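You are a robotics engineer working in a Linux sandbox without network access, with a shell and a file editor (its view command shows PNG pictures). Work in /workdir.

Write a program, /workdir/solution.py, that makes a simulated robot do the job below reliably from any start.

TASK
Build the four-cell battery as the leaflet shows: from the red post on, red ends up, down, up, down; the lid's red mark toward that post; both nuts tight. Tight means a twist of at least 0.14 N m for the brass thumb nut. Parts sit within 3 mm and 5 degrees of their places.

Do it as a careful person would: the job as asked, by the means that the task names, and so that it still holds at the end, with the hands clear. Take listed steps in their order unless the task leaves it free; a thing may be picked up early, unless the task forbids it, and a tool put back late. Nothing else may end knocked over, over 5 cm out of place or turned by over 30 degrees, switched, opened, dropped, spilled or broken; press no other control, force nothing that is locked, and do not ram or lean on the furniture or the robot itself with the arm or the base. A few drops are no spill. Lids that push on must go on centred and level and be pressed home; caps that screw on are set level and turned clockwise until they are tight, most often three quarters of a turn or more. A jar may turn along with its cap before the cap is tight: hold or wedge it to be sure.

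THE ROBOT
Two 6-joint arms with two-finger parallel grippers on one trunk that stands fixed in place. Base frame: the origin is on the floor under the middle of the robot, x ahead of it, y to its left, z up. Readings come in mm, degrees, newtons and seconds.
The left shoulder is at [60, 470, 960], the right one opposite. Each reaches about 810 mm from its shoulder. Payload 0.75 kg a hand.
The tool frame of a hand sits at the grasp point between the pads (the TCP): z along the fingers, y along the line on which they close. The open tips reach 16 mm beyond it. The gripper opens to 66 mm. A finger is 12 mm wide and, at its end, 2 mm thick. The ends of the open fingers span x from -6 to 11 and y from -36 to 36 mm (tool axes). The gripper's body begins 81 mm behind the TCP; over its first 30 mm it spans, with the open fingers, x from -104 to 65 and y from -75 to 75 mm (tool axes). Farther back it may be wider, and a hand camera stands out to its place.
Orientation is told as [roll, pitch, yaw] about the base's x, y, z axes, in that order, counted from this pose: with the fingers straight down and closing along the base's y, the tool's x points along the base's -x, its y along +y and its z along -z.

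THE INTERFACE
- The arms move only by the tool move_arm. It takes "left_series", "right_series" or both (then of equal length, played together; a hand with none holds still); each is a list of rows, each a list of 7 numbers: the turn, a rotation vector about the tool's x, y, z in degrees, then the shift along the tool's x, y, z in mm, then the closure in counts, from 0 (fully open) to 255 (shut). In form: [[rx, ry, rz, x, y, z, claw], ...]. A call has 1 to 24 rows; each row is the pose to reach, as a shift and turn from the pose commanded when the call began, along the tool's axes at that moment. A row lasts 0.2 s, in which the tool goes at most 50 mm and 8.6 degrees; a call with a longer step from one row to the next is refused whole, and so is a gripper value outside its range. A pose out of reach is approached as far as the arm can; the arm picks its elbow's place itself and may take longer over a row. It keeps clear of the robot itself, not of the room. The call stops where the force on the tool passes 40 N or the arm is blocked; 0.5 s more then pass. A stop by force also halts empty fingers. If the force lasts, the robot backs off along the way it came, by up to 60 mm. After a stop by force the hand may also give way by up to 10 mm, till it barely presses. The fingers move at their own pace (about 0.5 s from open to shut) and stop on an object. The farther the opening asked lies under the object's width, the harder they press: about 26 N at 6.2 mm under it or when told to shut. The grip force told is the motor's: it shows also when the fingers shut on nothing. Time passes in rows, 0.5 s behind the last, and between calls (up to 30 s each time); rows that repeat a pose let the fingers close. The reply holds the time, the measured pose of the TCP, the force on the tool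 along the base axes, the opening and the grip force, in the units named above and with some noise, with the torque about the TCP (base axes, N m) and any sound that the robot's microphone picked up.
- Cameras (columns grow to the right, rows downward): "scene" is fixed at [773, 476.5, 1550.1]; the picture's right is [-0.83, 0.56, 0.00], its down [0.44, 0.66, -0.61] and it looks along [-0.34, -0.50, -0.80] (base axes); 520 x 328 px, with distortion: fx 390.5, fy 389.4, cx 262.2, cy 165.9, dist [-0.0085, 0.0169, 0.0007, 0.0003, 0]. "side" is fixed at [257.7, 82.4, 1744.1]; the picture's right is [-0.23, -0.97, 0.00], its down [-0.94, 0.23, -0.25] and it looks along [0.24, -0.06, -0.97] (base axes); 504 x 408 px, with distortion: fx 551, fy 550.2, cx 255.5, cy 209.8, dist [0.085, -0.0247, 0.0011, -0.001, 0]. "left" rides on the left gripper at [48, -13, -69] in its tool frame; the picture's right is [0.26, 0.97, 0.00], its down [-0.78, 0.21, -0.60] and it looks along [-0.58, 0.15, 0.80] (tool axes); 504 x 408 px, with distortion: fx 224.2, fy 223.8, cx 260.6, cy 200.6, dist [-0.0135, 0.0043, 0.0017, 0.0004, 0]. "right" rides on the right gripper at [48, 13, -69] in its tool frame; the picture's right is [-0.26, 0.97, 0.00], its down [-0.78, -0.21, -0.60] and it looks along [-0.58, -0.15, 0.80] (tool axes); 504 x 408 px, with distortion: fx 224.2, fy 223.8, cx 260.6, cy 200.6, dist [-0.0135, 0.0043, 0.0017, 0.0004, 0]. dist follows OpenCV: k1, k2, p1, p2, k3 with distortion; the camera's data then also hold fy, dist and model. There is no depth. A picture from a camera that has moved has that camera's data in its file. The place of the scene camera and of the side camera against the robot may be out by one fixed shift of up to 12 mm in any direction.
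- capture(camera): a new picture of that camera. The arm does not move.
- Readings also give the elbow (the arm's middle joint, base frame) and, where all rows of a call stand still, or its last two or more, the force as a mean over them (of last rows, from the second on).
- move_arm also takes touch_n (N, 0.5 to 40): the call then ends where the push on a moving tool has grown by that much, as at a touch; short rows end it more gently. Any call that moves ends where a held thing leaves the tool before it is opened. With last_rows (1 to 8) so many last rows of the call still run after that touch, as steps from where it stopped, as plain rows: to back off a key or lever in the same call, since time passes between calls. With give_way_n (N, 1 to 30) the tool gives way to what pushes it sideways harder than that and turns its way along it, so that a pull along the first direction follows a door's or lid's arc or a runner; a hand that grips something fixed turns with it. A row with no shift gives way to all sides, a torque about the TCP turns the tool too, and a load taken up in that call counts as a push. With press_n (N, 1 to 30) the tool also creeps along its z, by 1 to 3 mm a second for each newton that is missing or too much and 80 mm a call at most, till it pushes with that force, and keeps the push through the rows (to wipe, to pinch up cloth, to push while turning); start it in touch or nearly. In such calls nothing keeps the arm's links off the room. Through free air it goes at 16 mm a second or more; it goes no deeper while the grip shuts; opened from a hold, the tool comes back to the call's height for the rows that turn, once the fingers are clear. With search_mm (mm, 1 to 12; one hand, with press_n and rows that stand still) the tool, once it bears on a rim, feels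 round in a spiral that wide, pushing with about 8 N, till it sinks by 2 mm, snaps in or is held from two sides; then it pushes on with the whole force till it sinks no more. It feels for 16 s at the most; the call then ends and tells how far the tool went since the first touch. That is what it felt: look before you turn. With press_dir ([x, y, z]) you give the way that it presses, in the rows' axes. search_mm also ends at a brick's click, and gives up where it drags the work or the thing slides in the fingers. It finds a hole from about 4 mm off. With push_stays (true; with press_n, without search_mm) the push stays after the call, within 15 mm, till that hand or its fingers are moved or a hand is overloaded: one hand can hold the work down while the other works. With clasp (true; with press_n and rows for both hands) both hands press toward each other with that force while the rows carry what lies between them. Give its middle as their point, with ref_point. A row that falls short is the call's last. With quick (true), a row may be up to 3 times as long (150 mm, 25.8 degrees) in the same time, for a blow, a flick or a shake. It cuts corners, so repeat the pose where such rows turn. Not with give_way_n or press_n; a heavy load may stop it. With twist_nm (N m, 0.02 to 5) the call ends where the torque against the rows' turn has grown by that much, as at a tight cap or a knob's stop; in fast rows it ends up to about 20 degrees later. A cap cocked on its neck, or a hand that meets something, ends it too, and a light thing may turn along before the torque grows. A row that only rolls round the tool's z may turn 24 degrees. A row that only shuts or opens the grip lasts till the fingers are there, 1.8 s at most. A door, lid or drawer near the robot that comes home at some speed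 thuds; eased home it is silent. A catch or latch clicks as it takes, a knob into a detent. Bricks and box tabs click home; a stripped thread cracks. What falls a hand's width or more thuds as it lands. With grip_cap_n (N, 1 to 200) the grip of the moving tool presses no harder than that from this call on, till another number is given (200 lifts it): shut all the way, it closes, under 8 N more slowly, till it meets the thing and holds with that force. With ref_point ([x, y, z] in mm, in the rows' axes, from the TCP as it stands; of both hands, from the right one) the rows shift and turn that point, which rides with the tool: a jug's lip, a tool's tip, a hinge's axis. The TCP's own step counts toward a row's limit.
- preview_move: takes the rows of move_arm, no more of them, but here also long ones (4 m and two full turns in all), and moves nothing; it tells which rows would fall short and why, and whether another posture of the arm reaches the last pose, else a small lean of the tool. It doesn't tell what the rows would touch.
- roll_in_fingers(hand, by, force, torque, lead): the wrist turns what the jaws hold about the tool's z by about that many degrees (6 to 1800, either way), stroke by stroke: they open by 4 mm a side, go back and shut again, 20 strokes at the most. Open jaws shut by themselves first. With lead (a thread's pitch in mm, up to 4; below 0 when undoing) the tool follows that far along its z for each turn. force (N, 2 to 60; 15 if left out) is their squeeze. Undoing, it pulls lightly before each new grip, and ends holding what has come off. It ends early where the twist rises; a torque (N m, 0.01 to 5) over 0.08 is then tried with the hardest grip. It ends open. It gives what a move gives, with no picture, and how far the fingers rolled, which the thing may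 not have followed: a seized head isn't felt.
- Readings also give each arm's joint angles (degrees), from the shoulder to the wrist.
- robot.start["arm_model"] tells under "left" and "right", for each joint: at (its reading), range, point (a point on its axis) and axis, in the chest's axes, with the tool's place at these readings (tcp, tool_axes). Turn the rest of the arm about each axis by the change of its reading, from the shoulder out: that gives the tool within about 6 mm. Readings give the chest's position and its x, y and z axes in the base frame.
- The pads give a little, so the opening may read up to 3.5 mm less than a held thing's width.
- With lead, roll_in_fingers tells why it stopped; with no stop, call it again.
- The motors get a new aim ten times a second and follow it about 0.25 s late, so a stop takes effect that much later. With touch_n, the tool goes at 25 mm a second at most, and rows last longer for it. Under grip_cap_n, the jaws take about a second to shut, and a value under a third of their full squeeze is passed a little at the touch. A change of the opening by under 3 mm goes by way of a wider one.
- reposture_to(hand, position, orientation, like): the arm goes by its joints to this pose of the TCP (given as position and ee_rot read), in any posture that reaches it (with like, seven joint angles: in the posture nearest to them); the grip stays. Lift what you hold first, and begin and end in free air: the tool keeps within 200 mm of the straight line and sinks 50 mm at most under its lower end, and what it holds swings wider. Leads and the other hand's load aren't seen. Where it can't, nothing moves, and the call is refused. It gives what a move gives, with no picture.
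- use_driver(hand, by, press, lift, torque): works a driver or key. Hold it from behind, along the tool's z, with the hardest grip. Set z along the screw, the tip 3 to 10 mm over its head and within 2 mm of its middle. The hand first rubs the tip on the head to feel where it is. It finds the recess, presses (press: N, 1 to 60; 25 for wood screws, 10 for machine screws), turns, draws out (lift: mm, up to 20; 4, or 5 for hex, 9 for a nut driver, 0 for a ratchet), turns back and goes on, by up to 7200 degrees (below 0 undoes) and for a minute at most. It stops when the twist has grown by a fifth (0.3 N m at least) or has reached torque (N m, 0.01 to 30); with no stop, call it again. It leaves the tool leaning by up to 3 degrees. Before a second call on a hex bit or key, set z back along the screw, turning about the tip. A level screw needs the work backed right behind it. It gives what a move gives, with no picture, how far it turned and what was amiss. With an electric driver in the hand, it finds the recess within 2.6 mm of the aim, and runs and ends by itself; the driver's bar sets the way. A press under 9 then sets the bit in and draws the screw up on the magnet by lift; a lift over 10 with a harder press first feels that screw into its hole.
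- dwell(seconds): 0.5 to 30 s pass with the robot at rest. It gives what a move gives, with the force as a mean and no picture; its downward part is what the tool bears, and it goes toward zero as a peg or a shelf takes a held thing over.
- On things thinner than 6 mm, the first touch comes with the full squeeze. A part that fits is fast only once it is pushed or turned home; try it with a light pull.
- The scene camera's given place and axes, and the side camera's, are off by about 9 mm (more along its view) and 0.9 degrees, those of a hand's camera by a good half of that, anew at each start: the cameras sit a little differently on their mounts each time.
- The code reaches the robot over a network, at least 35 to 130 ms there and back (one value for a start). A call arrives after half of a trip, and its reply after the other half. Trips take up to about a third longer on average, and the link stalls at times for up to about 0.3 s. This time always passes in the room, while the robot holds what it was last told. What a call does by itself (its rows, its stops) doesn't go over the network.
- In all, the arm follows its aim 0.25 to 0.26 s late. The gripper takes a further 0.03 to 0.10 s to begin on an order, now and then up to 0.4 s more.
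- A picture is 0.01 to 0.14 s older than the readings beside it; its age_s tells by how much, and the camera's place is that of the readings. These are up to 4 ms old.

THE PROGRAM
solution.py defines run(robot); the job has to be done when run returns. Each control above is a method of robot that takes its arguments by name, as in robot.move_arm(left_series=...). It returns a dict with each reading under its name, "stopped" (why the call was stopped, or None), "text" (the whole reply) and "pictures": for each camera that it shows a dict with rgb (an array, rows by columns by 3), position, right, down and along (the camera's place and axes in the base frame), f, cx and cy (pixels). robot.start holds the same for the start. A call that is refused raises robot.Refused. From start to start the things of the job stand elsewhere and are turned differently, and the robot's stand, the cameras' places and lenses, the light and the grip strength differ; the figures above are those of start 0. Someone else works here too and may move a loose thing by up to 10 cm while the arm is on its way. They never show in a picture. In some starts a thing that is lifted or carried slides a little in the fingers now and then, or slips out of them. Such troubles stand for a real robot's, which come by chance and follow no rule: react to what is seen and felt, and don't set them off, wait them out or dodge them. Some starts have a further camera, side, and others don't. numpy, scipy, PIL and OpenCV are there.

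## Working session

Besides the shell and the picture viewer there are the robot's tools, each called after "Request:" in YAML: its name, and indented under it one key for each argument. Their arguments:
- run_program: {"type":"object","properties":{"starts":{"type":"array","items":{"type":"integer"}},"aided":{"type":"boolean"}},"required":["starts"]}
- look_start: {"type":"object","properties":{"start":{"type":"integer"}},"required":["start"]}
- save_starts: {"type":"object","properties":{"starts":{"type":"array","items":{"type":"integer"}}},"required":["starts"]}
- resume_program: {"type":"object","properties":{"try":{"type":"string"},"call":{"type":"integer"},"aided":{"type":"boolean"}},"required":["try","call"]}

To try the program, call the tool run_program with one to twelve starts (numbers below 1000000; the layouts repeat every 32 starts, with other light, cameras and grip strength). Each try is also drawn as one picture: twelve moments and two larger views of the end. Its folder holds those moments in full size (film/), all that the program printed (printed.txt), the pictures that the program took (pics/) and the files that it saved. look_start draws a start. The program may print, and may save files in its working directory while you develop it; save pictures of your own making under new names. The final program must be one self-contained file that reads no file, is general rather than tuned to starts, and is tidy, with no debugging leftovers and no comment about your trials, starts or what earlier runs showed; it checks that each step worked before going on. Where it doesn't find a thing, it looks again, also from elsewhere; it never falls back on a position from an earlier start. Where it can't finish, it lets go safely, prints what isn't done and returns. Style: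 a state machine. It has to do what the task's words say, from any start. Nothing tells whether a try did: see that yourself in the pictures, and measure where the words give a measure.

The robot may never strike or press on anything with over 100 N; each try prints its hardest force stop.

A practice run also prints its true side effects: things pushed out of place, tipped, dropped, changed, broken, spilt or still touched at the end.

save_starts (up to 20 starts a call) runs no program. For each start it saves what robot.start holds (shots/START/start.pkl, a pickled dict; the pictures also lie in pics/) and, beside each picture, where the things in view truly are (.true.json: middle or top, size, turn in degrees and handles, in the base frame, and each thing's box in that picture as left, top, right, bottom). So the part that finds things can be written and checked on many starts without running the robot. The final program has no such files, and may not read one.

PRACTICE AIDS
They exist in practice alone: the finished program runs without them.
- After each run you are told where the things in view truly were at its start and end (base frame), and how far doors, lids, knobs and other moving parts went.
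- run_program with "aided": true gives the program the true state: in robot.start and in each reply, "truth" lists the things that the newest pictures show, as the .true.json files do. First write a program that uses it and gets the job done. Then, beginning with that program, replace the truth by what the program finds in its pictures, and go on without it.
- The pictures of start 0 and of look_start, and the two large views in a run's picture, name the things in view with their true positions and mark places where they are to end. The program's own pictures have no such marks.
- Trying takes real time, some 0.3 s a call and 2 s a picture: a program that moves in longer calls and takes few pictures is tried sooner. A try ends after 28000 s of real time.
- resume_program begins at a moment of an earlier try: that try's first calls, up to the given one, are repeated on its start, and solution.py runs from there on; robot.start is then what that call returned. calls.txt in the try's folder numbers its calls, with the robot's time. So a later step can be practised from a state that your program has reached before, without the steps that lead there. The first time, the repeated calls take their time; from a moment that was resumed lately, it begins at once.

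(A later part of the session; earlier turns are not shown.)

```bash
cd /workdir; ls; ls src dev; wc -l src/*.py; cat src/a_geom.py src/b_solids.py
```

```text
dev
pics
runs
shots
solution.py
src
start0
dev:
G.pkl
_cp.py
_cp2.py
_cp3.py
b1.py
base0.py
build.py
cam.py
cp.py
d1.py
d2.py
d3.py
d4.py
d5.py
d6.py
d7.py
d8.py
d9.py
dump.py
ed.py
fr.py
fr2.py
j1.py
kin.py
layouts.py
lib.py
list.py
list2.py
mkcp.py
mont.py
mounts.pkl
n0.py
n1.py
n2.py
n3.py
n4.py
n5.py
p1.py
p2.py
poses.pkl
recorder.py
replay.py
s1.py
see.py
t1.py
t10.py
t11.py
t12.py
t13.py
t14.py
t15.py
t16.py
t17.py
t18.py
t19.py
t2.py
t20.py
t21.py
t22.py
t23.py
t24.py
t25.py
t3.py
t4.py
t5.py
t6.py
t7.py
t8.py
t9.py
views.py
x0.py
x1.py
x2.py
x2b.py
x3.py
y0.py
y1.py
y2.py
y3.py

src:
a_geom.py
b_solids.py
c_view.py
d_parts.py
e_arm.py
f_plan.py
f_spot.py
g_work.py
i_hands.py
j_job.py
   93 src/a_geom.py
  160 src/b_solids.py
  232 src/c_view.py
  107 src/d_parts.py
  242 src/e_arm.py
  263 src/f_plan.py
  137 src/f_spot.py
  241 src/g_work.py
  224 src/i_hands.py
  265 src/j_job.py
 1964 total
import copy
import functools
import itertools

import cv2
import numpy as np
from scipy.spatial.transform import Rotation

# ----------------------------------------------------------------------------
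# Poses are 4 x 4 matrices; lengths are in mm and angles in degrees.
# ----------------------------------------------------------------------------
X, Y, Z = np.eye(3)
DOWN = np.diag([-1.0, 1.0, -1.0])
norm = np.linalg.norm
inv = np.linalg.inv


def unit(v):
    v = np.asarray(v, float)
    return v / np.maximum(norm(v, axis=-1, keepdims=True), 1e-12)


def rot(vector):
    return cv2.Rodrigues(np.radians(np.asarray(vector, float)))[0]


def about(axis, degrees):
    """Turns about the x, y or z axis (0, 1 or 2), one for each angle."""
    a = np.radians(degrees)
    i, j = (axis + 1) % 3, (axis + 2) % 3
    R = np.zeros(np.shape(a) + (3, 3))
    R[..., axis, axis], R[..., i, i], R[..., j, j] = 1, np.cos(a), np.cos(a)
    R[..., j, i], R[..., i, j] = np.sin(a), -np.sin(a)
    return R


def rotvec(R):
    return np.degrees(Rotation.from_matrix(R).as_rotvec())


def pose(t=(0, 0, 0), R=np.eye(3)):
    T = np.zeros(np.shape(R)[:-2] + (4, 4))
    T[..., :3, :3], T[..., :3, 3], T[..., 3, 3] = R, t, 1
    return T


def apply(T, points):
    return np.asarray(points, float) @ T[:3, :3].T + T[:3, 3]


def motion(step, pivot):
    """The rigid motion that turns by step[3:] about the pivot and shifts by step[:3]."""
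    R = rot(step[3:])
    return pose(pivot - R @ pivot + step[:3], R)


def turn(vector, pivot):
    return motion(np.r_[0.0, 0.0, 0.0, vector], np.asarray(pivot, float))


def difference(A, B):
    """The shift and turn, along the base axes, that lead from pose A to pose B."""
    return np.r_[B[:3, 3] - A[:3, 3], rotvec(B[:3, :3] @ A[:3, :3].T)]


def blend(A, B, share):
    return motion(difference(A, B) * share, A[:3, 3]) @ A


def angle(a, b):
    return float(np.degrees(np.arccos(np.clip(unit(a) @ unit(b), -1, 1))))


def swing(a, b):
    """The shortest turn that takes direction a to direction b."""
    axis = np.cross(a, b)
    if norm(axis) < 1e-9:
        axis = np.cross(a, [0.3, 0.8, 0.5])
    return rot(unit(axis) * angle(a, b))


def heading(v):
    return float(np.degrees(np.arctan2(v[1], v[0])))


def wrap(degrees):
    return (degrees + 180.0) % 360.0 - 180.0


def spread(*sigmas):
    return np.diag(np.square(np.array(sigmas, float)))


# ----------------------------------------------------------------------------
# Solids: they are traced to predict a picture, and measured to keep clear of.
# ----------------------------------------------------------------------------
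PAINT = dict(cream=(205, 195, 165), table=(186, 182, 174), blue=(42, 66, 140), black=(30, 30, 33),
             red=(190, 36, 42), teal=(70, 178, 158), white=(244, 242, 238), grey=(72, 72, 78),
             brass=(178, 134, 46), steel=(125, 120, 112), orange=(210, 130, 52), finger=(36, 34, 32),
             paper=(200, 200, 205), floor=(115, 85, 65), gleam=(255, 245, 175))


def ring(x, y, z, radius):
    a = np.linspace(0, 2 * np.pi, int(np.clip(radius * 4, 12, 40)), endpoint=False)
    radial = np.c_[np.cos(a), np.sin(a), 0 * a]
    return [x, y, z] + radius * radial, np.cross(Z, radial)


def line(a, b):
    length = norm(b - a)
    count = int(np.clip(length / 1.5, 2, 110))
    share = (np.arange(count)[:, None] + 0.5) / count
    return a + share * (b - a), np.tile((b - a) / length, (count, 1))


def cross_circle(origin, rays, x, y, radius):
    """Where rays enter and leave an endless upright cylinder."""
    offset = origin[:2] - (x, y)
    a = np.maximum((rays[:, :2] ** 2).sum(1), 1e-12)
    b = rays[:, :2] @ offset
    square = b * b - a * (offset @ offset - radius ** 2)
    root = np.sqrt(np.maximum(square, 0))
    return np.where(square > 0, (-b - root) / a, np.inf), np.where(square > 0, (-b + root) / a, -np.inf)


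class Solid:
    """A convex solid between two quadrangles, or an upright cylinder, with upright bores."""

    def __init__(self, paint, lower, upper, radius=None, bores=(), edges=True):
        lower, upper = np.array(lower, float), np.array(upper, float)
        self.colour = np.array(PAINT[paint], float)
        self.radius, self.bores, self.edges = radius, bores, edges
        self.corners = np.vstack([lower, upper])
        self.middle = self.corners.mean(0)
        self.reach = norm(self.corners - self.middle, axis=1).max()
        self.bottom, self.top = lower[:, 2].min(), upper[:, 2].max()
        faces = [lower, upper]
        if radius:
            curves = [ring(*self.middle[:2], z, radius) for z in (self.bottom, self.top)]
        else:
            faces += [np.array([lower[i - 1], lower[i], upper[i], upper[i - 1]]) for i in range(4)]
            curves = [line(a[i - 1], a[i]) for a in (lower, upper) for i in range(4)]
            curves += [line(lower[i], upper[i]) for i in range(4)]
        curves += [ring(x, y, self.top, r) for x, y, r, _ in bores]
        self.curves = [np.vstack(part) for part in zip(*curves)]
        normals = unit([np.cross(f[2] - f[0], f[3] - f[1]) for f in faces])
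        centres = np.array([f.mean(0) for f in faces])
        self.normals = normals * np.sign(((centres - self.middle) * normals).sum(1))[:, None]
        self.offsets = (self.normals * centres).sum(1)

    def outline(self, eye):
        """Points and tangents of the edges, with a cylinder's flanks as seen from the eye."""
        curves = [self.curves]
        offset = eye[:2] - self.middle[:2]
        if self.radius and norm(offset) > self.radius:
            for side in (-1, 1):
                a = np.arctan2(offset[1], offset[0]) + side * np.arccos(self.radius / norm(offset))
                x, y = self.middle[:2] + self.radius * np.array([np.cos(a), np.sin(a)])
                curves.append(line(np.array([x, y, self.bottom]), np.array([x, y, self.top])))
        return [np.vstack(part) for part in zip(*curves)]

    def trace(self, origin, rays):
        """Distance along each ray, the normal that it meets, and the light there if it ends in a bore."""
        slope = rays @ self.normals.T
        slope[np.abs(slope) < 1e-12] = 1e-12
        cross = (self.offsets - self.normals @ origin) / slope
        entries = np.where(slope < 0, cross, -np.inf)
        near, far = entries.max(1), np.where(slope > 0, cross, np.inf).min(1)
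        normal = self.normals[entries.argmax(1)]
        if self.radius:
            enter, leave = cross_circle(origin, rays, *self.middle[:2], self.radius)
            flank = (enter > near) & np.isfinite(enter)
            normal[flank] = unit((origin + rays[flank] * enter[flank, None] - self.middle) * (1, 1, 0))
            near, far = np.maximum(near, enter), np.minimum(far, leave)
        gloom = np.zeros(len(rays))
        for x, y, radius, floor in self.bores:
            enter, leave = cross_circle(origin, rays, x, y, radius)
            inside = (enter <= near) & (near < leave) & (origin[2] + near * rays[:, 2] > floor)
            ground = np.where(rays[:, 2] < 0, (floor - origin[2]) / np.minimum(rays[:, 2], -1e-12), np.inf)
            near = np.where(inside, np.minimum(leave, ground), near)
            gloom[inside] = 0.45 if radius > 5 else 0.2
        return np.where((near < far) & (near > 0), near, np.inf), normal, gloom

    def hull(self):
        """Fourteen planes that bound the solid, and points along its edges."""
        planes, points = np.c_[self.normals, -self.offsets], [self.curves[0][::2 if self.reach < 40 else 7]]
        if self.radius:
            rim = ring(0, 0, 0, 1.0)[0]
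            planes = np.r_[planes, np.c_[rim, -rim @ self.middle - self.radius]]
            for foot in (self.middle + self.radius * rim) * (1, 1, 0):
                points.append(line(foot + self.bottom * Z, foot + self.top * Z)[0][::3])
        else:
            points.append(self.corners)
        return np.resize(planes, (14, 4)), np.vstack(points)


def quad(x0, x1, y0, y1, z):
    return [(x0, y0, z), (x1, y0, z), (x1, y1, z), (x0, y1, z)]


def box(paint, x, y, z, **options):
    return Solid(paint, quad(*x, *y, z[0]), quad(*x, *y, z[1]), **options)


def rod(paint, radius, z, x=0.0, y=0.0, **options):
    return box(paint, (x - radius, x + radius), (y - radius, y + radius), z, radius=radius, **options)


def mirrored(*makers):
    return [make(sign) for make in makers for sign in (1, -1)]


class Body:
    """Solids that move together."""

    def __init__(self, solids):
        self.solids, self.T = solids, np.eye(4)
        planes, points = zip(*(solid.hull() for solid in solids))
        self.planes, points = np.array(planes), np.vstack(points)
        self.points = points[np.unique(np.floor(points / 2.5) @ (1, 1e3, 1e6), return_index=True)[1]]
        self.points = np.vstack([self.points] + [solid.corners for solid in solids if not solid.radius])

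    @property
    def place(self):
        return self.T[:3, 3]

    @property
    def axis(self):
        return self.T[:3, 2]

    def at(self, T):
        body = copy.copy(self)
        body.T = T
        return body


class Cluster:
    """Bodies taken together, to measure how close they come to another cluster."""

    def __init__(self, bodies):
        self.planes = np.vstack([body.planes @ inv(body.T) for body in bodies])
        self.points = np.vstack([apply(body.T, body.points) for body in bodies])
        self.balls = np.array([np.r_[apply(b.T, s.middle), s.reach] for b in bodies for s in b.solids])

    def clearance(self, T, other, limit):
        """The gap, up to the limit, between this cluster moved by T and the other."""
        least = limit
        for a, b, move in ((self, other, T), (other, self, inv(T))):
            planes = b.planes @ move
            rough = (planes[..., :3] @ a.balls[:, :3].T + planes[..., 3:]).max(1) - a.balls[:, 3]
            for faces in planes[rough.min(1) < least]:
                least = min(least, (faces[:, :3] @ a.points.T + faces[:, 3:]).max(0).min())
        return least
```

```bash
cd /workdir; cat src/c_view.py src/d_parts.py
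```

```text
# ----------------------------------------------------------------------------
# Seeing: the edges that a set of bodies would show are matched to a picture.
# ----------------------------------------------------------------------------
def tint(rgb):
    """Colour on a scale where light matters little: logarithmic, with hue stressed."""
    level = np.log(np.asarray(rgb, np.float32) + 14)
    grey = level.mean(-1, keepdims=True)
    return 0.6 * grey + 1.6 * (level - grey)


def sample(image, uv):
    flat = uv.reshape(-1, 2).astype(np.float32)
    padded = np.zeros((-(-len(flat) // 1024) * 1024, 2), np.float32)
    padded[:len(flat)] = flat
    values = cv2.remap(image, padded.reshape(-1, 1024, 2), None, cv2.INTER_LINEAR,
                       borderMode=cv2.BORDER_REPLICATE)
    return values.reshape(len(padded), -1)[:len(flat)].reshape(*uv.shape[:-1], -1)


def agreement(seen, expected):
    """How well a colour step that is seen agrees with the expected one, from 0 to 1."""
    size = np.sqrt((expected ** 2).sum(-1))
    along = np.maximum((seen * expected).sum(-1), 0) / size
    aligned = along ** 2 / ((seen ** 2).sum(-1) + 1e-4)
    return aligned * along ** 2 / (along ** 2 + (0.05 + 0.22 * size) ** 2)


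def trace(bodies, eye, rays):
    """For each ray: the distance, the colour and the index of the body that it meets."""
    depth, owner = np.full(len(rays), np.inf), np.full(len(rays), -1)
    colour = np.tile(np.array(PAINT["floor"], float), (len(rays), 1))
    for index, body in enumerate(bodies):
        R = body.T[:3, :3]
        origin, local = (eye - body.place) @ R, rays @ R
        for solid in body.solids:
            offset = solid.middle - origin
            near = np.flatnonzero(offset @ offset - (local @ offset) ** 2 < solid.reach ** 2)
            if not len(near):
                continue
            distance, normal, gloom = solid.trace(origin, local[near])
            first = distance < depth[near]
            shade = np.where(gloom > 0, gloom, 0.68 + 0.32 * np.maximum(normal @ R[2], 0))
            depth[near[first]], owner[near[first]] = distance[first], index
            colour[near[first]] = solid.colour * shade[first, None]
    return depth, colour, owner


class Edges:
    """Samples of visible edges: place, pixel, normal in the picture, expected colour step."""

    def __init__(self, points, uv, normal, step):
        self.points, self.uv, self.normal, self.step = points, uv, normal, step

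    def __len__(self):
        return len(self.points)

    def __getitem__(self, keep):
        return Edges(self.points[keep], self.uv[keep], self.normal[keep], self.step[keep])


class Fit:
    """A rigid correction, how certain it is, and the share of edges that bear it out."""

    def __init__(self, move, covariance, share, count):
        self.move, self.covariance, self.share, self.count = move, covariance, share, count


class View:
    """A picture with its camera."""

    def __init__(self, picture):
        self.rgb = np.asarray(picture["rgb"], np.float32)
        self.size = np.array(self.rgb.shape[1::-1])
        self.focal = np.array([picture["f"], picture.get("fy", picture["f"])], float)
        self.centre = np.array([picture["cx"], picture["cy"]], float)
        self.dist = np.array(picture.get("dist", np.zeros(5)), float)
        axes = np.array([picture["right"], picture["down"], picture["along"]], float).T
        self.told = pose(picture["position"], Rotation.from_matrix(axes).as_matrix())
        self.T, self.covariance = self.told.copy(), spread(6, 6, 6, 0.6, 0.6, 0.6)
        self.tints = tint(cv2.GaussianBlur(self.rgb, (0, 0), 0.6))
        self.slopes, self.hands, self.share = {}, [], 0.0

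    @property
    def eye(self):
        return self.T[:3, 3]

    def bend(self, xy):
        k1, k2, p1, p2, k3 = self.dist
        x, y = xy[..., 0], xy[..., 1]
        r = np.minimum(x * x + y * y, 4.0)
        gain = 1 + r * (k1 + r * (k2 + r * k3))
        return np.stack([x * gain + 2 * p1 * x * y + p2 * (r + 2 * x * x),
                         y * gain + 2 * p2 * x * y + p1 * (r + 2 * y * y)], -1)

    def project(self, points):
        local = (np.asarray(points, float) - self.eye) @ self.T[:3, :3]
        xy = local[..., :2] / np.maximum(local[..., 2:], 1e-3)
        return np.where(local[..., 2:] > 10, self.bend(xy) * self.focal + self.centre, -1e4)

    def rays(self, uv):
        bent = (np.asarray(uv, float) - self.centre) / self.focal
        xy = bent.copy()
        for _ in range(4):
            xy += bent - self.bend(xy)
        return unit(np.concatenate([xy, np.ones_like(xy[..., :1])], -1)) @ self.T[:3, :3].T

    def on_level(self, uv, height):
        rays = self.rays(uv)
        return self.eye + rays * (height - self.eye[2]) / np.minimum(rays[..., 2:], -1e-3)

    def within(self, uv, margin=3):
        return ((uv > margin) & (uv < self.size - 1 - margin)).all(-1)

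    def trace(self, bodies, uv):
        return trace(bodies, self.eye, self.rays(uv))

    def edges(self, targets, others, spacing=3.0):
        """The edges of the targets that should show, with the other bodies about."""
        points, tangents = [], []
        for body in targets:
            eye = apply(inv(body.T), self.eye)
            for solid in body.solids:
                if solid.edges:
                    p, t = solid.outline(eye)
                    points.append(apply(body.T, p))
                    tangents.append(t @ body.T[:3, :3].T)
        points, tangents = np.vstack(points), np.vstack(tangents)
        uv = self.project(points)
        along = unit(self.project(points + 0.1 * tangents) - uv)
        normal = np.c_[-along[:, 1], along[:, 0]]
        keep = self.within(uv)
        points, uv, normal = points[keep], uv[keep], normal[keep]
        count = len(points)
        if not count:
            return Edges(points, uv, normal, points)
        probes = np.vstack([uv + normal * k for k in (-2.5, -0.4, 0.4, 2.5)])
        depth, colour, owner = (a.reshape(4, count, -1) for a in self.trace(targets + others, probes))
        distance = norm(points - self.eye, axis=1)[:, None]
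        own = (np.abs(depth[1:3] - distance) < 1.5 + 0.012 * distance) & (owner[1:3] < len(targets))
        hidden = (depth < distance - 6) & (owner >= len(targets))
        colour = tint(colour)
        step = colour[2] - colour[1]
        steady = ((colour[3] - colour[0]) * step).sum(1) > 0.3 * (step ** 2).sum(1)
        keep = own.any(0)[:, 0] & ~hidden.any(0)[:, 0] & steady & (norm(step, axis=1) > 0.2)
        edges = Edges(points, uv, normal, step)[keep]
        cells = np.floor(edges.uv / spacing) @ (1, 4096)
        return edges[np.sort(np.unique(cells, return_index=True)[1])]

    def shifts(self, points, pivot):
        """How the points' pixels move with a small shift and turn about the pivot."""
        uv = self.project(points)
        steps = np.eye(6) * 0.05
        return np.stack([self.project(apply(motion(s, pivot), points)) - uv for s in steps], -1) / 0.05

    def support(self, edges, uv, blur):
        """How well the picture shows these edges at each of several sets of pixels."""
        if blur not in self.slopes:
            smooth = cv2.GaussianBlur(self.tints, (0, 0), blur) * (0.31 * np.hypot(blur, 1.2))
            self.slopes[blur] = [cv2.Sobel(smooth, -1, 1 - k, k) for k in (0, 1)]
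        normal = edges.normal.astype(np.float32)
        seen = sum(sample(self.slopes[blur][k], uv) * normal[:, k:k + 1] for k in (0, 1))
        return np.where(self.within(uv, 0), agreement(seen, edges.step.astype(np.float32)), 0.15).mean(-1)

    def search(self, edges, pivot, covariance):
        """The step within the covariance that best lays the edges on the picture."""
        random = np.random.default_rng(len(edges))
        edges = edges[random.permutation(len(edges))[:170]]
        shifts = self.shifts(edges.points, pivot)
        root = np.linalg.cholesky(covariance)
        shifts = (shifts @ root).reshape(-1, 6)
        width = np.sqrt((shifts ** 2).sum(1).mean())
        draws = random.normal(size=(int(np.clip(20 * width ** 2, 200, 2400)), 6)) * 1.15
        draws[0] = 0
        for blur, jitter in ((2.4, 2.6), (2.4, 1.8), (1.2, 1.3), (1.2, 0.8), (1.2, 0.0)):
            uv = edges.uv + (draws @ shifts.T).reshape(len(draws), -1, 2)
            score = self.support(edges, uv, blur) - 0.004 * (draws ** 2).sum(1)
            best = draws[np.argsort(-score)[:24]]
            if not jitter:
                return root @ best[0]
            metric = shifts.T @ shifts / len(shifts) * 4 / jitter ** 2 + np.eye(6) * 3
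            noise = random.normal(size=(12 * len(best), 6)) @ np.linalg.cholesky(inv(metric)).T
            draws = np.vstack([best, np.repeat(best, 12, axis=0) + noise])

    def match(self, edges, reach):
        """For each edge: how far along its normal the picture has it, and how plainly."""
        offsets = np.arange(-reach - 1.5, reach + 1.6, 0.5)
        along = np.c_[edges.normal[:, 1], -edges.normal[:, 0]]
        uv = edges.uv[:, None] + edges.normal[:, None] * offsets[:, None]
        profile = sum(sample(self.rgb, uv + k * along[:, None]) for k in (-1.2, 0, 1.2)) / 3
        after, before = (profile[:, 5:-1] + profile[:, 6:]) / 2, (profile[:, 1:-5] + profile[:, :-6]) / 2
        offsets = offsets[3:-3]
        quality = agreement(tint(after) - tint(before), edges.step[:, None])
        rows = np.arange(len(edges))
        rough = (quality * np.exp(-0.5 * (offsets / reach) ** 2)).argmax(1)
        change = after - before
        sharp = (change * unit(change[rows, rough])[:, None]).sum(-1)
        peak = np.where(np.abs(offsets - offsets[rough, None]) <= 1.5, sharp, -1e9).argmax(1)
        inner = np.clip(peak, 1, len(offsets) - 2)
        a, b, c = (sharp[rows, inner + k] for k in (-1, 0, 1))
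        found = (peak == inner) & (b >= a) & (b >= c)
        between = np.clip(0.5 * (a - c) / np.minimum(a - 2 * b + c, -1e-6), -0.5, 0.5)
        return offsets[inner] + 0.5 * between, quality[rows, inner] * found

    def fit(self, targets, others, pivot, covariance, guess=None):
        """The motion of the targets, expected within the covariance, that the picture shows.

        It is searched for, unless a guess at it is given.
        """
        prior, result = inv(covariance), Fit(np.eye(4), covariance, 0.0, 0)
        step = np.zeros(6) if guess is None else difference(pose(pivot), guess @ pose(pivot))
        for reach in ((0.0, 4.0, 3.0, 2.0) if guess is None else (4.0, 3.0, 2.0)):
            move = motion(step, pivot)
            edges = self.edges([body.at(move @ body.T) for body in targets], others)
            if len(edges) < 8:
                break
            if not reach:
                step = self.search(edges, pivot, covariance)
                continue
            offset, quality = self.match(edges, reach)
            slope = np.einsum("nk,nkj->nj", edges.normal, self.shifts(edges.points, pivot + step[:3]))
            trust = quality / (0.7 ** 2 * np.clip(len(edges) / 40, 2, 10))
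            change = np.zeros(6)
            for scale in (0.5 * reach, 0.35 * reach, 0.25 * reach, 0.25 * reach):
                weight = trust / (1 + ((offset - slope @ change) / scale) ** 2) ** 1.5
                information = slope.T @ (slope * weight[:, None]) + prior
                change = np.linalg.solve(information, slope.T @ (weight * offset) - prior @ step)
            step = np.r_[step[:3] + change[:3], rotvec(rot(change[3:]) @ rot(step[3:]))]
            good = (np.abs(offset - slope @ change) < 1.0) & (quality > 0.2)
            result = Fit(motion(step, pivot), inv(information), good.mean(), int(good.sum()))
        return result


# ----------------------------------------------------------------------------
# The things of the job. The bench frame lies on the board under the middle of
# the holder, with y toward the red post.
# ----------------------------------------------------------------------------
POCKETS = (36.75, 12.25, -12.25, -36.75)
POSTS = (61.0, -61.0)
TABLE_TOP, HOLDER_TOP, PIN_TOP = -9.0, 16.8, 95.5
CELL_SEAT, SPACER_SEAT, LID_SEAT, NUT_SEAT = 40.0, 64.0, 68.2, 92.2
CELL_HOLES = [(0, y, 11.0, -50) for y in POCKETS]
POST_HOLES = [(0, y, 2.65, -50) for y in POSTS]

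TABLE = Body([box("table", (-130, 500), (-700, 700), (-45, TABLE_TOP), edges=False)])
FRAME = Body(mirrored(lambda s: box("blue", (s * 16.6, s * 22.4), (-78.4, 78.4), (0, 7.3)),
                      lambda s: box("blue", (-16.6, 16.6), (s * 72.6, s * 78.4), (0, 7.3))))
BOARD = Body([box("cream", (-85, 65), (-290, 290), (TABLE_TOP, 0))] + FRAME.solids)
HOLDER = Body(
    [box("black", (-16, 16), (-72, 72), (0, HOLDER_TOP), bores=[(0, y, 11.0, 5) for y in POCKETS]),
     rod("red", 5.7, (HOLDER_TOP, 59), y=POSTS[0]), rod("black", 5.7, (HOLDER_TOP, 59), y=POSTS[1])]
    + mirrored(lambda s: rod("steel", 2.3, (59, 88.8), y=s * POSTS[0]),
               lambda s: rod("steel", 1.55, (88.8, PIN_TOP), y=s * POSTS[0])))
CHOCKS = Body([box("blue", (x - 13, x + 13), (y - 3, y + 3), (0, 4.5), edges=False)
               for x in (-45, 15) for y in (111, 159, 216, 264)])
LEAFLET = Body([Solid("paper", quad(72, 270, -186, 335, TABLE_TOP), quad(218, 230, -186, 335, 258), edges=False)])
TRANSMITTER = Body([box("black", (-70, 200), (325, 560), (TABLE_TOP, 80), edges=False)])
SCENERY = [TABLE, BOARD, CHOCKS, LEAFLET, TRANSMITTER]

PINCH = np.array([3.6, 0.0, 11.0])
MOUNTS = dict(left=pose([48, -13, -69], rot([-31.16, -23.98, 72.44])),
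              right=pose([48, 13, -69], rot([-25.66, -33.37, 100.8])))


@functools.lru_cache(maxsize=None)
def hand_body(side, opening):
    """The gripper with its cameras and wrist, in the tool frame."""
    def section(sign, x0, x1, y0, y1, z):
        return quad(x0, x1, sign * (opening / 2 + y0), sign * (opening / 2 + y1), z)

    tip, knuckle = (-1.3, 8.5, 0.1, 1.7, 16), (-20.5, 19.2, 5.3, 25.7, -38)
    heel, root = (-26, 36, 6, 32, -58), (-26, 30, 6, 32, -81)
    camera = MOUNTS[side][1, 3]
    return Body(mirrored(lambda s: Solid("finger", section(s, *knuckle), section(s, *tip)),
                         lambda s: Solid("finger", section(s, *heel), section(s, *knuckle), edges=False),
                         lambda s: Solid("finger", section(s, *root), section(s, *heel), edges=False))
                + [box("finger", *spans, edges=False) for spans in (
                    ((-30, 35), (-75, 75), (-111, -81)), ((-108, -30), (-25, 25), (-150, -98)),
                    ((38, 65), (camera - 13, camera + 13), (-92, -62)), ((-36, 36), (-45, 45), (-235, -111)))])


@functools.lru_cache(maxsize=None)
def hand_cluster(side, opening):
    return Cluster([hand_body(side, opening)])


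class Kind:
    """A sort of part: its body, the ways to hold it, the turns that leave it the same and the tilts it lies at."""

    def __init__(self, name, solids, width, grips, turns, tilts):
        self.name, self.body, self.width, self.turns = name, Body(solids), width, pose(R=turns)
        self.round, self.tilts, self.looks = len(turns) > 4, tilts, [self.body]
        self.cluster = Cluster([self.body])
        self.grips, self.flaws = [], []
        for (point, lean, depth, flaw), side in itertools.product(grips, (90, -90)):
            tool = about(0, -lean) @ about(2, side) @ DOWN
            self.grips.append(pose(point, tool) @ pose(-PINCH + depth * Z))
            self.flaws.append(flaw)
        self.grips, self.flaws = np.array(self.grips), np.array(self.flaws)


ALL_ROUND = about(2, np.arange(0, 360, 7.5))
BAR_LEANS, BAR_PLACES = range(-60, 61, 5), range(-50, 51, 10)
CELL = Kind("cell", [rod("teal", 10.2, (-35, 18)), rod("red", 10.2, (18, 35))], 21.0,
            [((0, 0, z), lean, depth, 0.6 - 0.15 * depth + 0.3 * (abs(z) > 24))
             for z in (-26, -20, -10, 0, 10, 20, 26) for lean in range(20, 161, 5) for depth in (0, 4)],
            ALL_ROUND, [90])
CELL.flaws += [1.5 * (abs(unit(apply(grip, (48, 0, -69)))[2]) > 0.93) for grip in CELL.grips]
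SPACER = Kind("spacer", [box("white", (-16, 16), (-72, 72), (-4, 4), bores=CELL_HOLES + POST_HOLES)], 32.0,
              [((0, y, z), lean, 0, abs(y) / 25 + 0.15 * z)
               for y in BAR_PLACES for lean in BAR_LEANS for z in (2, 3, 4)],
              about(2, [0, 180]), [0])
LID = Kind("lid", [box("grey", (-16, 16), (-72, 72), (6, 15), bores=POST_HOLES),
                   box("red", (-15.5, 15.5), (21.7, 47.2), (15, 15.2)),
                   box("black", (-7.7, 7.7), (-13, 13), (15, 19.7)),
                   box("orange", (-3.8, 3.8), (-8, 8), (19.7, 29.4))]
           + mirrored(lambda s: box("grey", (-16, 16), (s * 52.5, s * 72), (0, 6))), 32.0,
           [((0, y, 10.5), lean, 0, abs(y) / 25) for y in BAR_PLACES for lean in BAR_LEANS],
           about(2, [0]), [0])
NUT = Kind("nut", [rod("brass", 10.8, (-5, 5), bores=[(0, 0, 2.5, -50)]), rod("brass", 5.0, (-9, -5))], 22.0,
           [((0, 0, z), lean, 0, 0.1 * abs(z)) for z in (-2.5, 0, 2.5) for lean in range(0, 181, 5)],
           ALL_ROUND, [0, 90, 180])
NUT.looks.append(Body(NUT.body.solids + [rod("gleam", 10.4, (-5.05, 5.05), bores=[(0, 0, 2.5, -50)], edges=False)]))


class Seat:
    """Where a part belongs on the holder, and the heights above that at which it can catch on its way down."""

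    def __init__(self, name, kind, T, catches, rest=0.0):
        self.name, self.kind, self.T, self.catches, self.rest = name, kind, T, catches, rest


SEATS = ([Seat(f"cell {k + 1}", CELL, pose((0, y, CELL_SEAT), about(0, 180 * (k % 2))), (11.8,))
          for k, y in enumerate(POCKETS)]
         + [Seat("spacer", SPACER, pose((0, 0, SPACER_SEAT)), (35.5, 28.8, 15.0)),
            Seat("lid", LID, pose((0, 0, LID_SEAT)), (27.3, 20.6))]
         + [Seat(f"nut on the {colour} post", NUT, pose((0, y, NUT_SEAT)), (12.3,), 4.7)
            for colour, y in zip(("red", "black"), POSTS)])
```

```bash
cd /workdir; cat src/e_arm.py
```

```text
# ----------------------------------------------------------------------------
# The arms. Their readings are off by joint offsets, and their cameras by a
# shift on the mount; both are learnt from the pictures, with the bench's place.
# ----------------------------------------------------------------------------
SIDES = ("left", "right")
SHOULDERS = dict(left=np.array([60.0, 470.0, 960.0]), right=np.array([60.0, -470.0, 960.0]))
UPPER_ARM, FOREARM, WRIST = np.array([59.55, 0.0, 300.0]), 300.0, 199.7
JOINT_LOW = np.array([-150.0, -80.0, 22.0, -165.0, 12.0, -168.0])
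JOINT_HIGH = np.array([150.0, 68.3, 165.0, 165.0, 120.0, 168.0])
JOINT_EASE = np.array([20.0, 20.0, 20.0, 40.0, 15.0, 30.0])
JOINT_SPARE = np.array([10.0, 1.3, 4.0, 5.0, 5.0, 4.0])
JOINT_STIFFNESS = np.array([50.0, 250.0, 220.0, 10.0, 37.0, 10.0])
JOINT_LAG = np.array([[-0.17, -0.2, -0.35, -0.35, -0.45, -0.2], [0.17, 0.25, 0.5, 0.1, 0.0, 0.25]])
SHOULDER_LAG_AT_STRETCH = -1.6
JOINT_LAG_DOUBT = np.array([0.04, 0.2, 0.25, 0.15, 0.2, 0.15])
FULL_OPENING = 66.0
WORK_AREA = (520.0, 0.0, 760.0)


class Trouble(Exception):
    """A step did not work out."""


def forward(side, q):
    """The tool's pose in the base frame for joint angles, or for a stack of them."""
    q = np.moveaxis(np.asarray(q, float), -1, 0)
    upper = about(2, q[0]) @ about(1, q[1])
    fore = upper @ about(1, q[2])
    R = fore @ about(2, q[3]) @ about(1, q[4]) @ about(2, q[5])
    return pose(SHOULDERS[side] + upper @ UPPER_ARM + FOREARM * fore[..., 2] + WRIST * R[..., 2], R)


def inverse(side, T):
    """The joint angles for a pose, or a stack of them; the arm stretches toward what is too far."""
    R = T[..., :3, :3]
    x, y, z = np.moveaxis(T[..., :3, 3] - WRIST * R[..., 2] - SHOULDERS[side], -1, 0)
    upper, crank = norm(UPPER_ARM), np.arctan2(UPPER_ARM[0], UPPER_ARM[2])
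    bend = np.arccos(np.clip((x * x + y * y + z * z - upper ** 2 - FOREARM ** 2) / (2 * upper * FOREARM), -1, 1))
    rise = np.arctan2(np.hypot(x, y), z) - np.arctan2(FOREARM * np.sin(bend), upper + FOREARM * np.cos(bend))
    q = np.degrees([np.arctan2(y, x), rise - crank, bend + crank])
    M = about(1, -q[1] - q[2]) @ about(2, -q[0]) @ R
    wrist = [np.arctan2(M[..., 1, 2], M[..., 0, 2]), np.arccos(np.clip(M[..., 2, 2], -1, 1)),
             np.arctan2(M[..., 2, 1], -M[..., 2, 0])]
    return np.moveaxis(np.concatenate([q, np.degrees(wrist)]), 0, -1)


def strain(q):
    """How awkward a posture is: it grows toward the joints' limits and a straight elbow, and is endless beyond."""
    room = np.minimum(q - JOINT_LOW, JOINT_HIGH - q) / JOINT_EASE
    cost = (np.maximum(1 - room, 0) ** 2).sum(-1) + 0.3 * (np.abs(q[..., [3, 5]]) / 180).sum(-1)
    cost += 1.8 * np.maximum(1 - (q[..., 2] - JOINT_LOW[2]) / 42, 0) ** 2
    return np.where((room >= 0).all(-1), cost, np.inf)


class Calibration:
    """A Kalman filter of the bench's pose and of each arm's offsets, camera mount and play."""

    BENCH = slice(0, 4)
    OFFSETS = dict(left=slice(4, 10), right=slice(22, 28))
    MOUNT = dict(left=slice(10, 16), right=slice(28, 34))
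    PLAY = dict(left=slice(16, 22), right=slice(34, 40))

    def __init__(self):
        arm = (0.8, 1.0, 1.2, 2.5, 2.5, 2.5, 3.5, 3.5, 3.5, 0.35, 0.35, 0.35, 0.7, 0.7, 0.7, 0.25, 0.25, 0.25)
        self.prior = spread(20, 20, 10, 2, *arm, *arm)
        self.state, self.covariance = np.r_[WORK_AREA, np.zeros(37)], self.prior.copy()

    def bench(self, state=None):
        x, y, z, yaw = (self.state if state is None else state)[self.BENCH]
        return pose((x, y, z), about(2, yaw))

    def tool(self, side, q, state=None):
        """The tool's true pose in the bench frame at these readings."""
        state = self.state if state is None else state
        play = state[self.PLAY[side]]
        return (inv(self.bench(state)) @ forward(side, q + state[self.OFFSETS[side]])
                @ pose(play[:3], rot(play[3:])))

    def mount(self, side, state=None):
        error = (self.state if state is None else state)[self.MOUNT[side]]
        return motion(error, MOUNTS[side][:3, 3]) @ MOUNTS[side]

    def joints(self, side, T):
        """The readings at which the tool truly has this pose in the bench frame."""
        play = self.state[self.PLAY[side]]
        T = self.bench() @ T @ inv(pose(play[:3], rot(play[3:])))
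        return inverse(side, T) - self.state[self.OFFSETS[side]]

    def camera(self, side, q, state=None):
        return self.tool(side, q, state) @ self.mount(side, state)

    def forget_play(self, side):
        play = self.PLAY[side]
        self.state[play] = self.covariance[play] = self.covariance[:, play] = 0
        self.covariance[play, play] = self.prior[play, play]

    def observe(self, view, camera, targets, others, pivot, least=0.4, guess=None):
        """Learn from a picture of targets in whose frame the camera has the pose camera(state)."""
        view.T = camera(self.state)
        at = pose(pivot)
        H = np.array([difference(at, view.T @ inv(camera(self.state + step)) @ at)
                      for step in np.eye(len(self.state)) * 0.01]).T / 0.01
        expected = H @ self.covariance @ H.T + np.eye(6) * 1e-4
        fit = view.fit(targets, others, pivot, expected, guess)
        if fit.share > least and fit.count > 20:
            gain = self.covariance @ H.T @ inv(expected)
            self.state = self.state + gain @ difference(at, fit.move @ at)
            self.covariance = self.covariance - gain @ (expected - fit.covariance) @ gain.T
            view.T = camera(self.state)
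        view.covariance = H @ self.covariance @ H.T
        return fit


class Arm:
    """One arm, moved in the bench frame.

    A joint trails its command by one lag when it turns down and by another when it turns up.
    The commands lead by these lags, which a Kalman filter follows through the free moves.
    """

    def __init__(self, robot, side, calibration, readings):
        self.robot, self.side, self.calibration, self.readings = robot, side, calibration, readings
        self.trim, self.trim_covariance = np.zeros((2, 6)), spread(*JOINT_LAG_DOUBT, *JOINT_LAG_DOUBT)
        self.aim, self.claw = self.q, 0

    @property
    def q(self):
        turned = Rotation.from_euler("xyz", self.readings[self.side + "_ee_rot"], degrees=True).as_matrix()
        return inverse(self.side, pose(self.readings[self.side + "_position"], turned @ DOWN))

    @property
    def opening(self):
        return self.readings[self.side + "_opening"]

    @property
    def T(self):
        return self.tool(self.q)

    @property
    def outward(self):
        """The level direction from the shoulder to the hand."""
        return unit((self.T[:3, 3] - apply(inv(self.calibration.bench()), SHOULDERS[self.side])) * (1, 1, 0))

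    def tool(self, q):
        return self.calibration.tool(self.side, q)

    def joints(self, T):
        return self.calibration.joints(self.side, T)

    def hand(self):
        return hand_body(self.side, round(2 * self.opening) / 2)

    def lags(self, q):
        stretch = norm((forward(self.side, q) @ (0, 0, -WRIST, 1))[:2] - SHOULDERS[self.side][:2]) / 590
        down, up = JOINT_LAG + self.trim
        down[1] += SHOULDER_LAG_AT_STRETCH * stretch ** 1.5
        overlap = np.maximum(down + 0.1 - up, 0) / 2
        return down - overlap, up + overlap

    def levers(self, point):
        """How each joint, for a degree, shifts and turns a point that rides with the tool."""
        q, T = self.q, self.T
        return np.array([difference(pose(point), self.tool(q + step) @ inv(T) @ pose(point))
                         for step in np.eye(6) * 0.01]).T / 0.01

    def learn_lags(self, miss, share, travelled):
        drift = np.kron([[1.0, 0.8], [0.8, 1.0]], spread(*JOINT_LAG_DOUBT))
        self.trim_covariance += drift * min(0.01 + travelled / 40, 1.0)
        driven = (share == 0) | (share == 1)
        H = np.hstack([np.diag(share == 0), np.diag(share == 1)]).astype(float)[driven]
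        spreading = inv(self.levers(self.T[:3, 3]))[driven]
        scatter = spreading @ spread(0.45, 0.45, 0.45, 0.12, 0.12, 0.12) @ spreading.T + 0.04 ** 2 * H @ H.T
        gain = self.trim_covariance @ H.T @ inv(H @ self.trim_covariance @ H.T + scatter)
        self.trim = np.clip(self.trim + (gain @ np.clip(miss, -1.2, 1.2)[driven]).reshape(2, 6), -1.5, 1.5)
        self.trim_covariance -= gain @ H @ self.trim_covariance

    def send(self, aims, **options):
        """Command these joint angles, one row each."""
        rows, last = [], self.aim
        for aim in np.clip(aims, JOINT_LOW - JOINT_SPARE, JOINT_HIGH + JOINT_SPARE):
            step = difference(forward(self.side, last), forward(self.side, aim))
            count = int(max(norm(step[:3]) / 46, norm(step[3:]) / 7.8)) + 1
            rows += [last + (aim - last) * (k + 1) / count for k in range(count)]
            last = aim
        for first in range(0, len(rows), 24):
            steps = inv(forward(self.side, self.aim)) @ forward(self.side, rows[first:first + 24])
            series = [[*map(float, rotvec(T[:3, :3])), *map(float, T[:3, 3]), self.claw] for T in steps]
            self.readings.update(self.robot.move_arm(**{self.side + "_series": series}, **options))
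            self.aim = rows[first:first + 24][-1]
            if self.readings["stopped"]:
                self.aim = self.q + np.mean(self.lags(self.q), axis=0)
                raise Trouble(f"the {self.side} arm was stopped: {self.readings['stopped']}")

    def give(self, point, force):
        """How far each joint's command must lead to push with this force at a point by the tool."""
        return np.degrees(np.degrees(force @ self.levers(point)[:3] / 1000) / JOINT_STIFFNESS)

    def follow(self, path, free=True, push=0.0, sinking=False, **options):
        """Run through joint angles, one a row.

        After a free move the shoulder is eased, lest it creep; in a sinking move it is never driven to lift.
        """
        start = q = self.q
        down, up = self.lags(q)
        share, aims = np.clip((self.aim - q - push - down) / (up - down), 0, 1), []
        for before, q in zip([start, *path], path):
            down, up = self.lags(q)
            share = np.clip(share + (q - before) / 0.04, 0, 1)
            share[1] = 1.0 if sinking else share[1]
            aims.append(q + down + share * (up - down) + push)
        eased = np.where(np.arange(6) == 1, q + (down + up) / 2, aims[-1])
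        self.send(aims + ([aims[-1]] * 2 + [eased] if free else [aims[-1]]), **options)
        if free:
            self.learn_lags(q - self.q, share, np.abs(q - start).max())

    def line(self, T, pace):
        """Joint angles along the straight way to a pose, in steps of about pace."""
        start = self.T
        step = difference(start, T)
        count = int(max(norm(step[:3]), 3 * norm(step[3:])) / pace) + 1
        path = self.joints(np.array([blend(start, T, (k + 1) / count) for k in range(count)]))
        if (np.clip(path, JOINT_LOW - JOINT_SPARE, JOINT_HIGH + JOINT_SPARE) != path).any():
            raise Trouble(f"the {self.side} arm does not reach")
        return path

    def glide(self, T, pace=5.0, within=np.inf):
        """Go straight to a pose through free air, and correct until it is that close."""
        for _ in range(5):
            self.follow(self.line(T, pace))
            miss = difference(self.T, T)
            if norm(miss * (1, 1, 0.5, 0.7, 0.7, 0.7)) < within:
                return
        if norm(miss * (1, 1, 0.5, 1, 1, 1)) > 4:
            raise Trouble(f"the {self.side} arm is held up")

    def open_to(self, opening, **options):
        claw = int(round(255 * (1 - np.clip(opening / FULL_OPENING, 0, 1))))
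        if claw != self.claw or options:
            self.claw = claw
            self.send([self.aim] * 2, **options)
```

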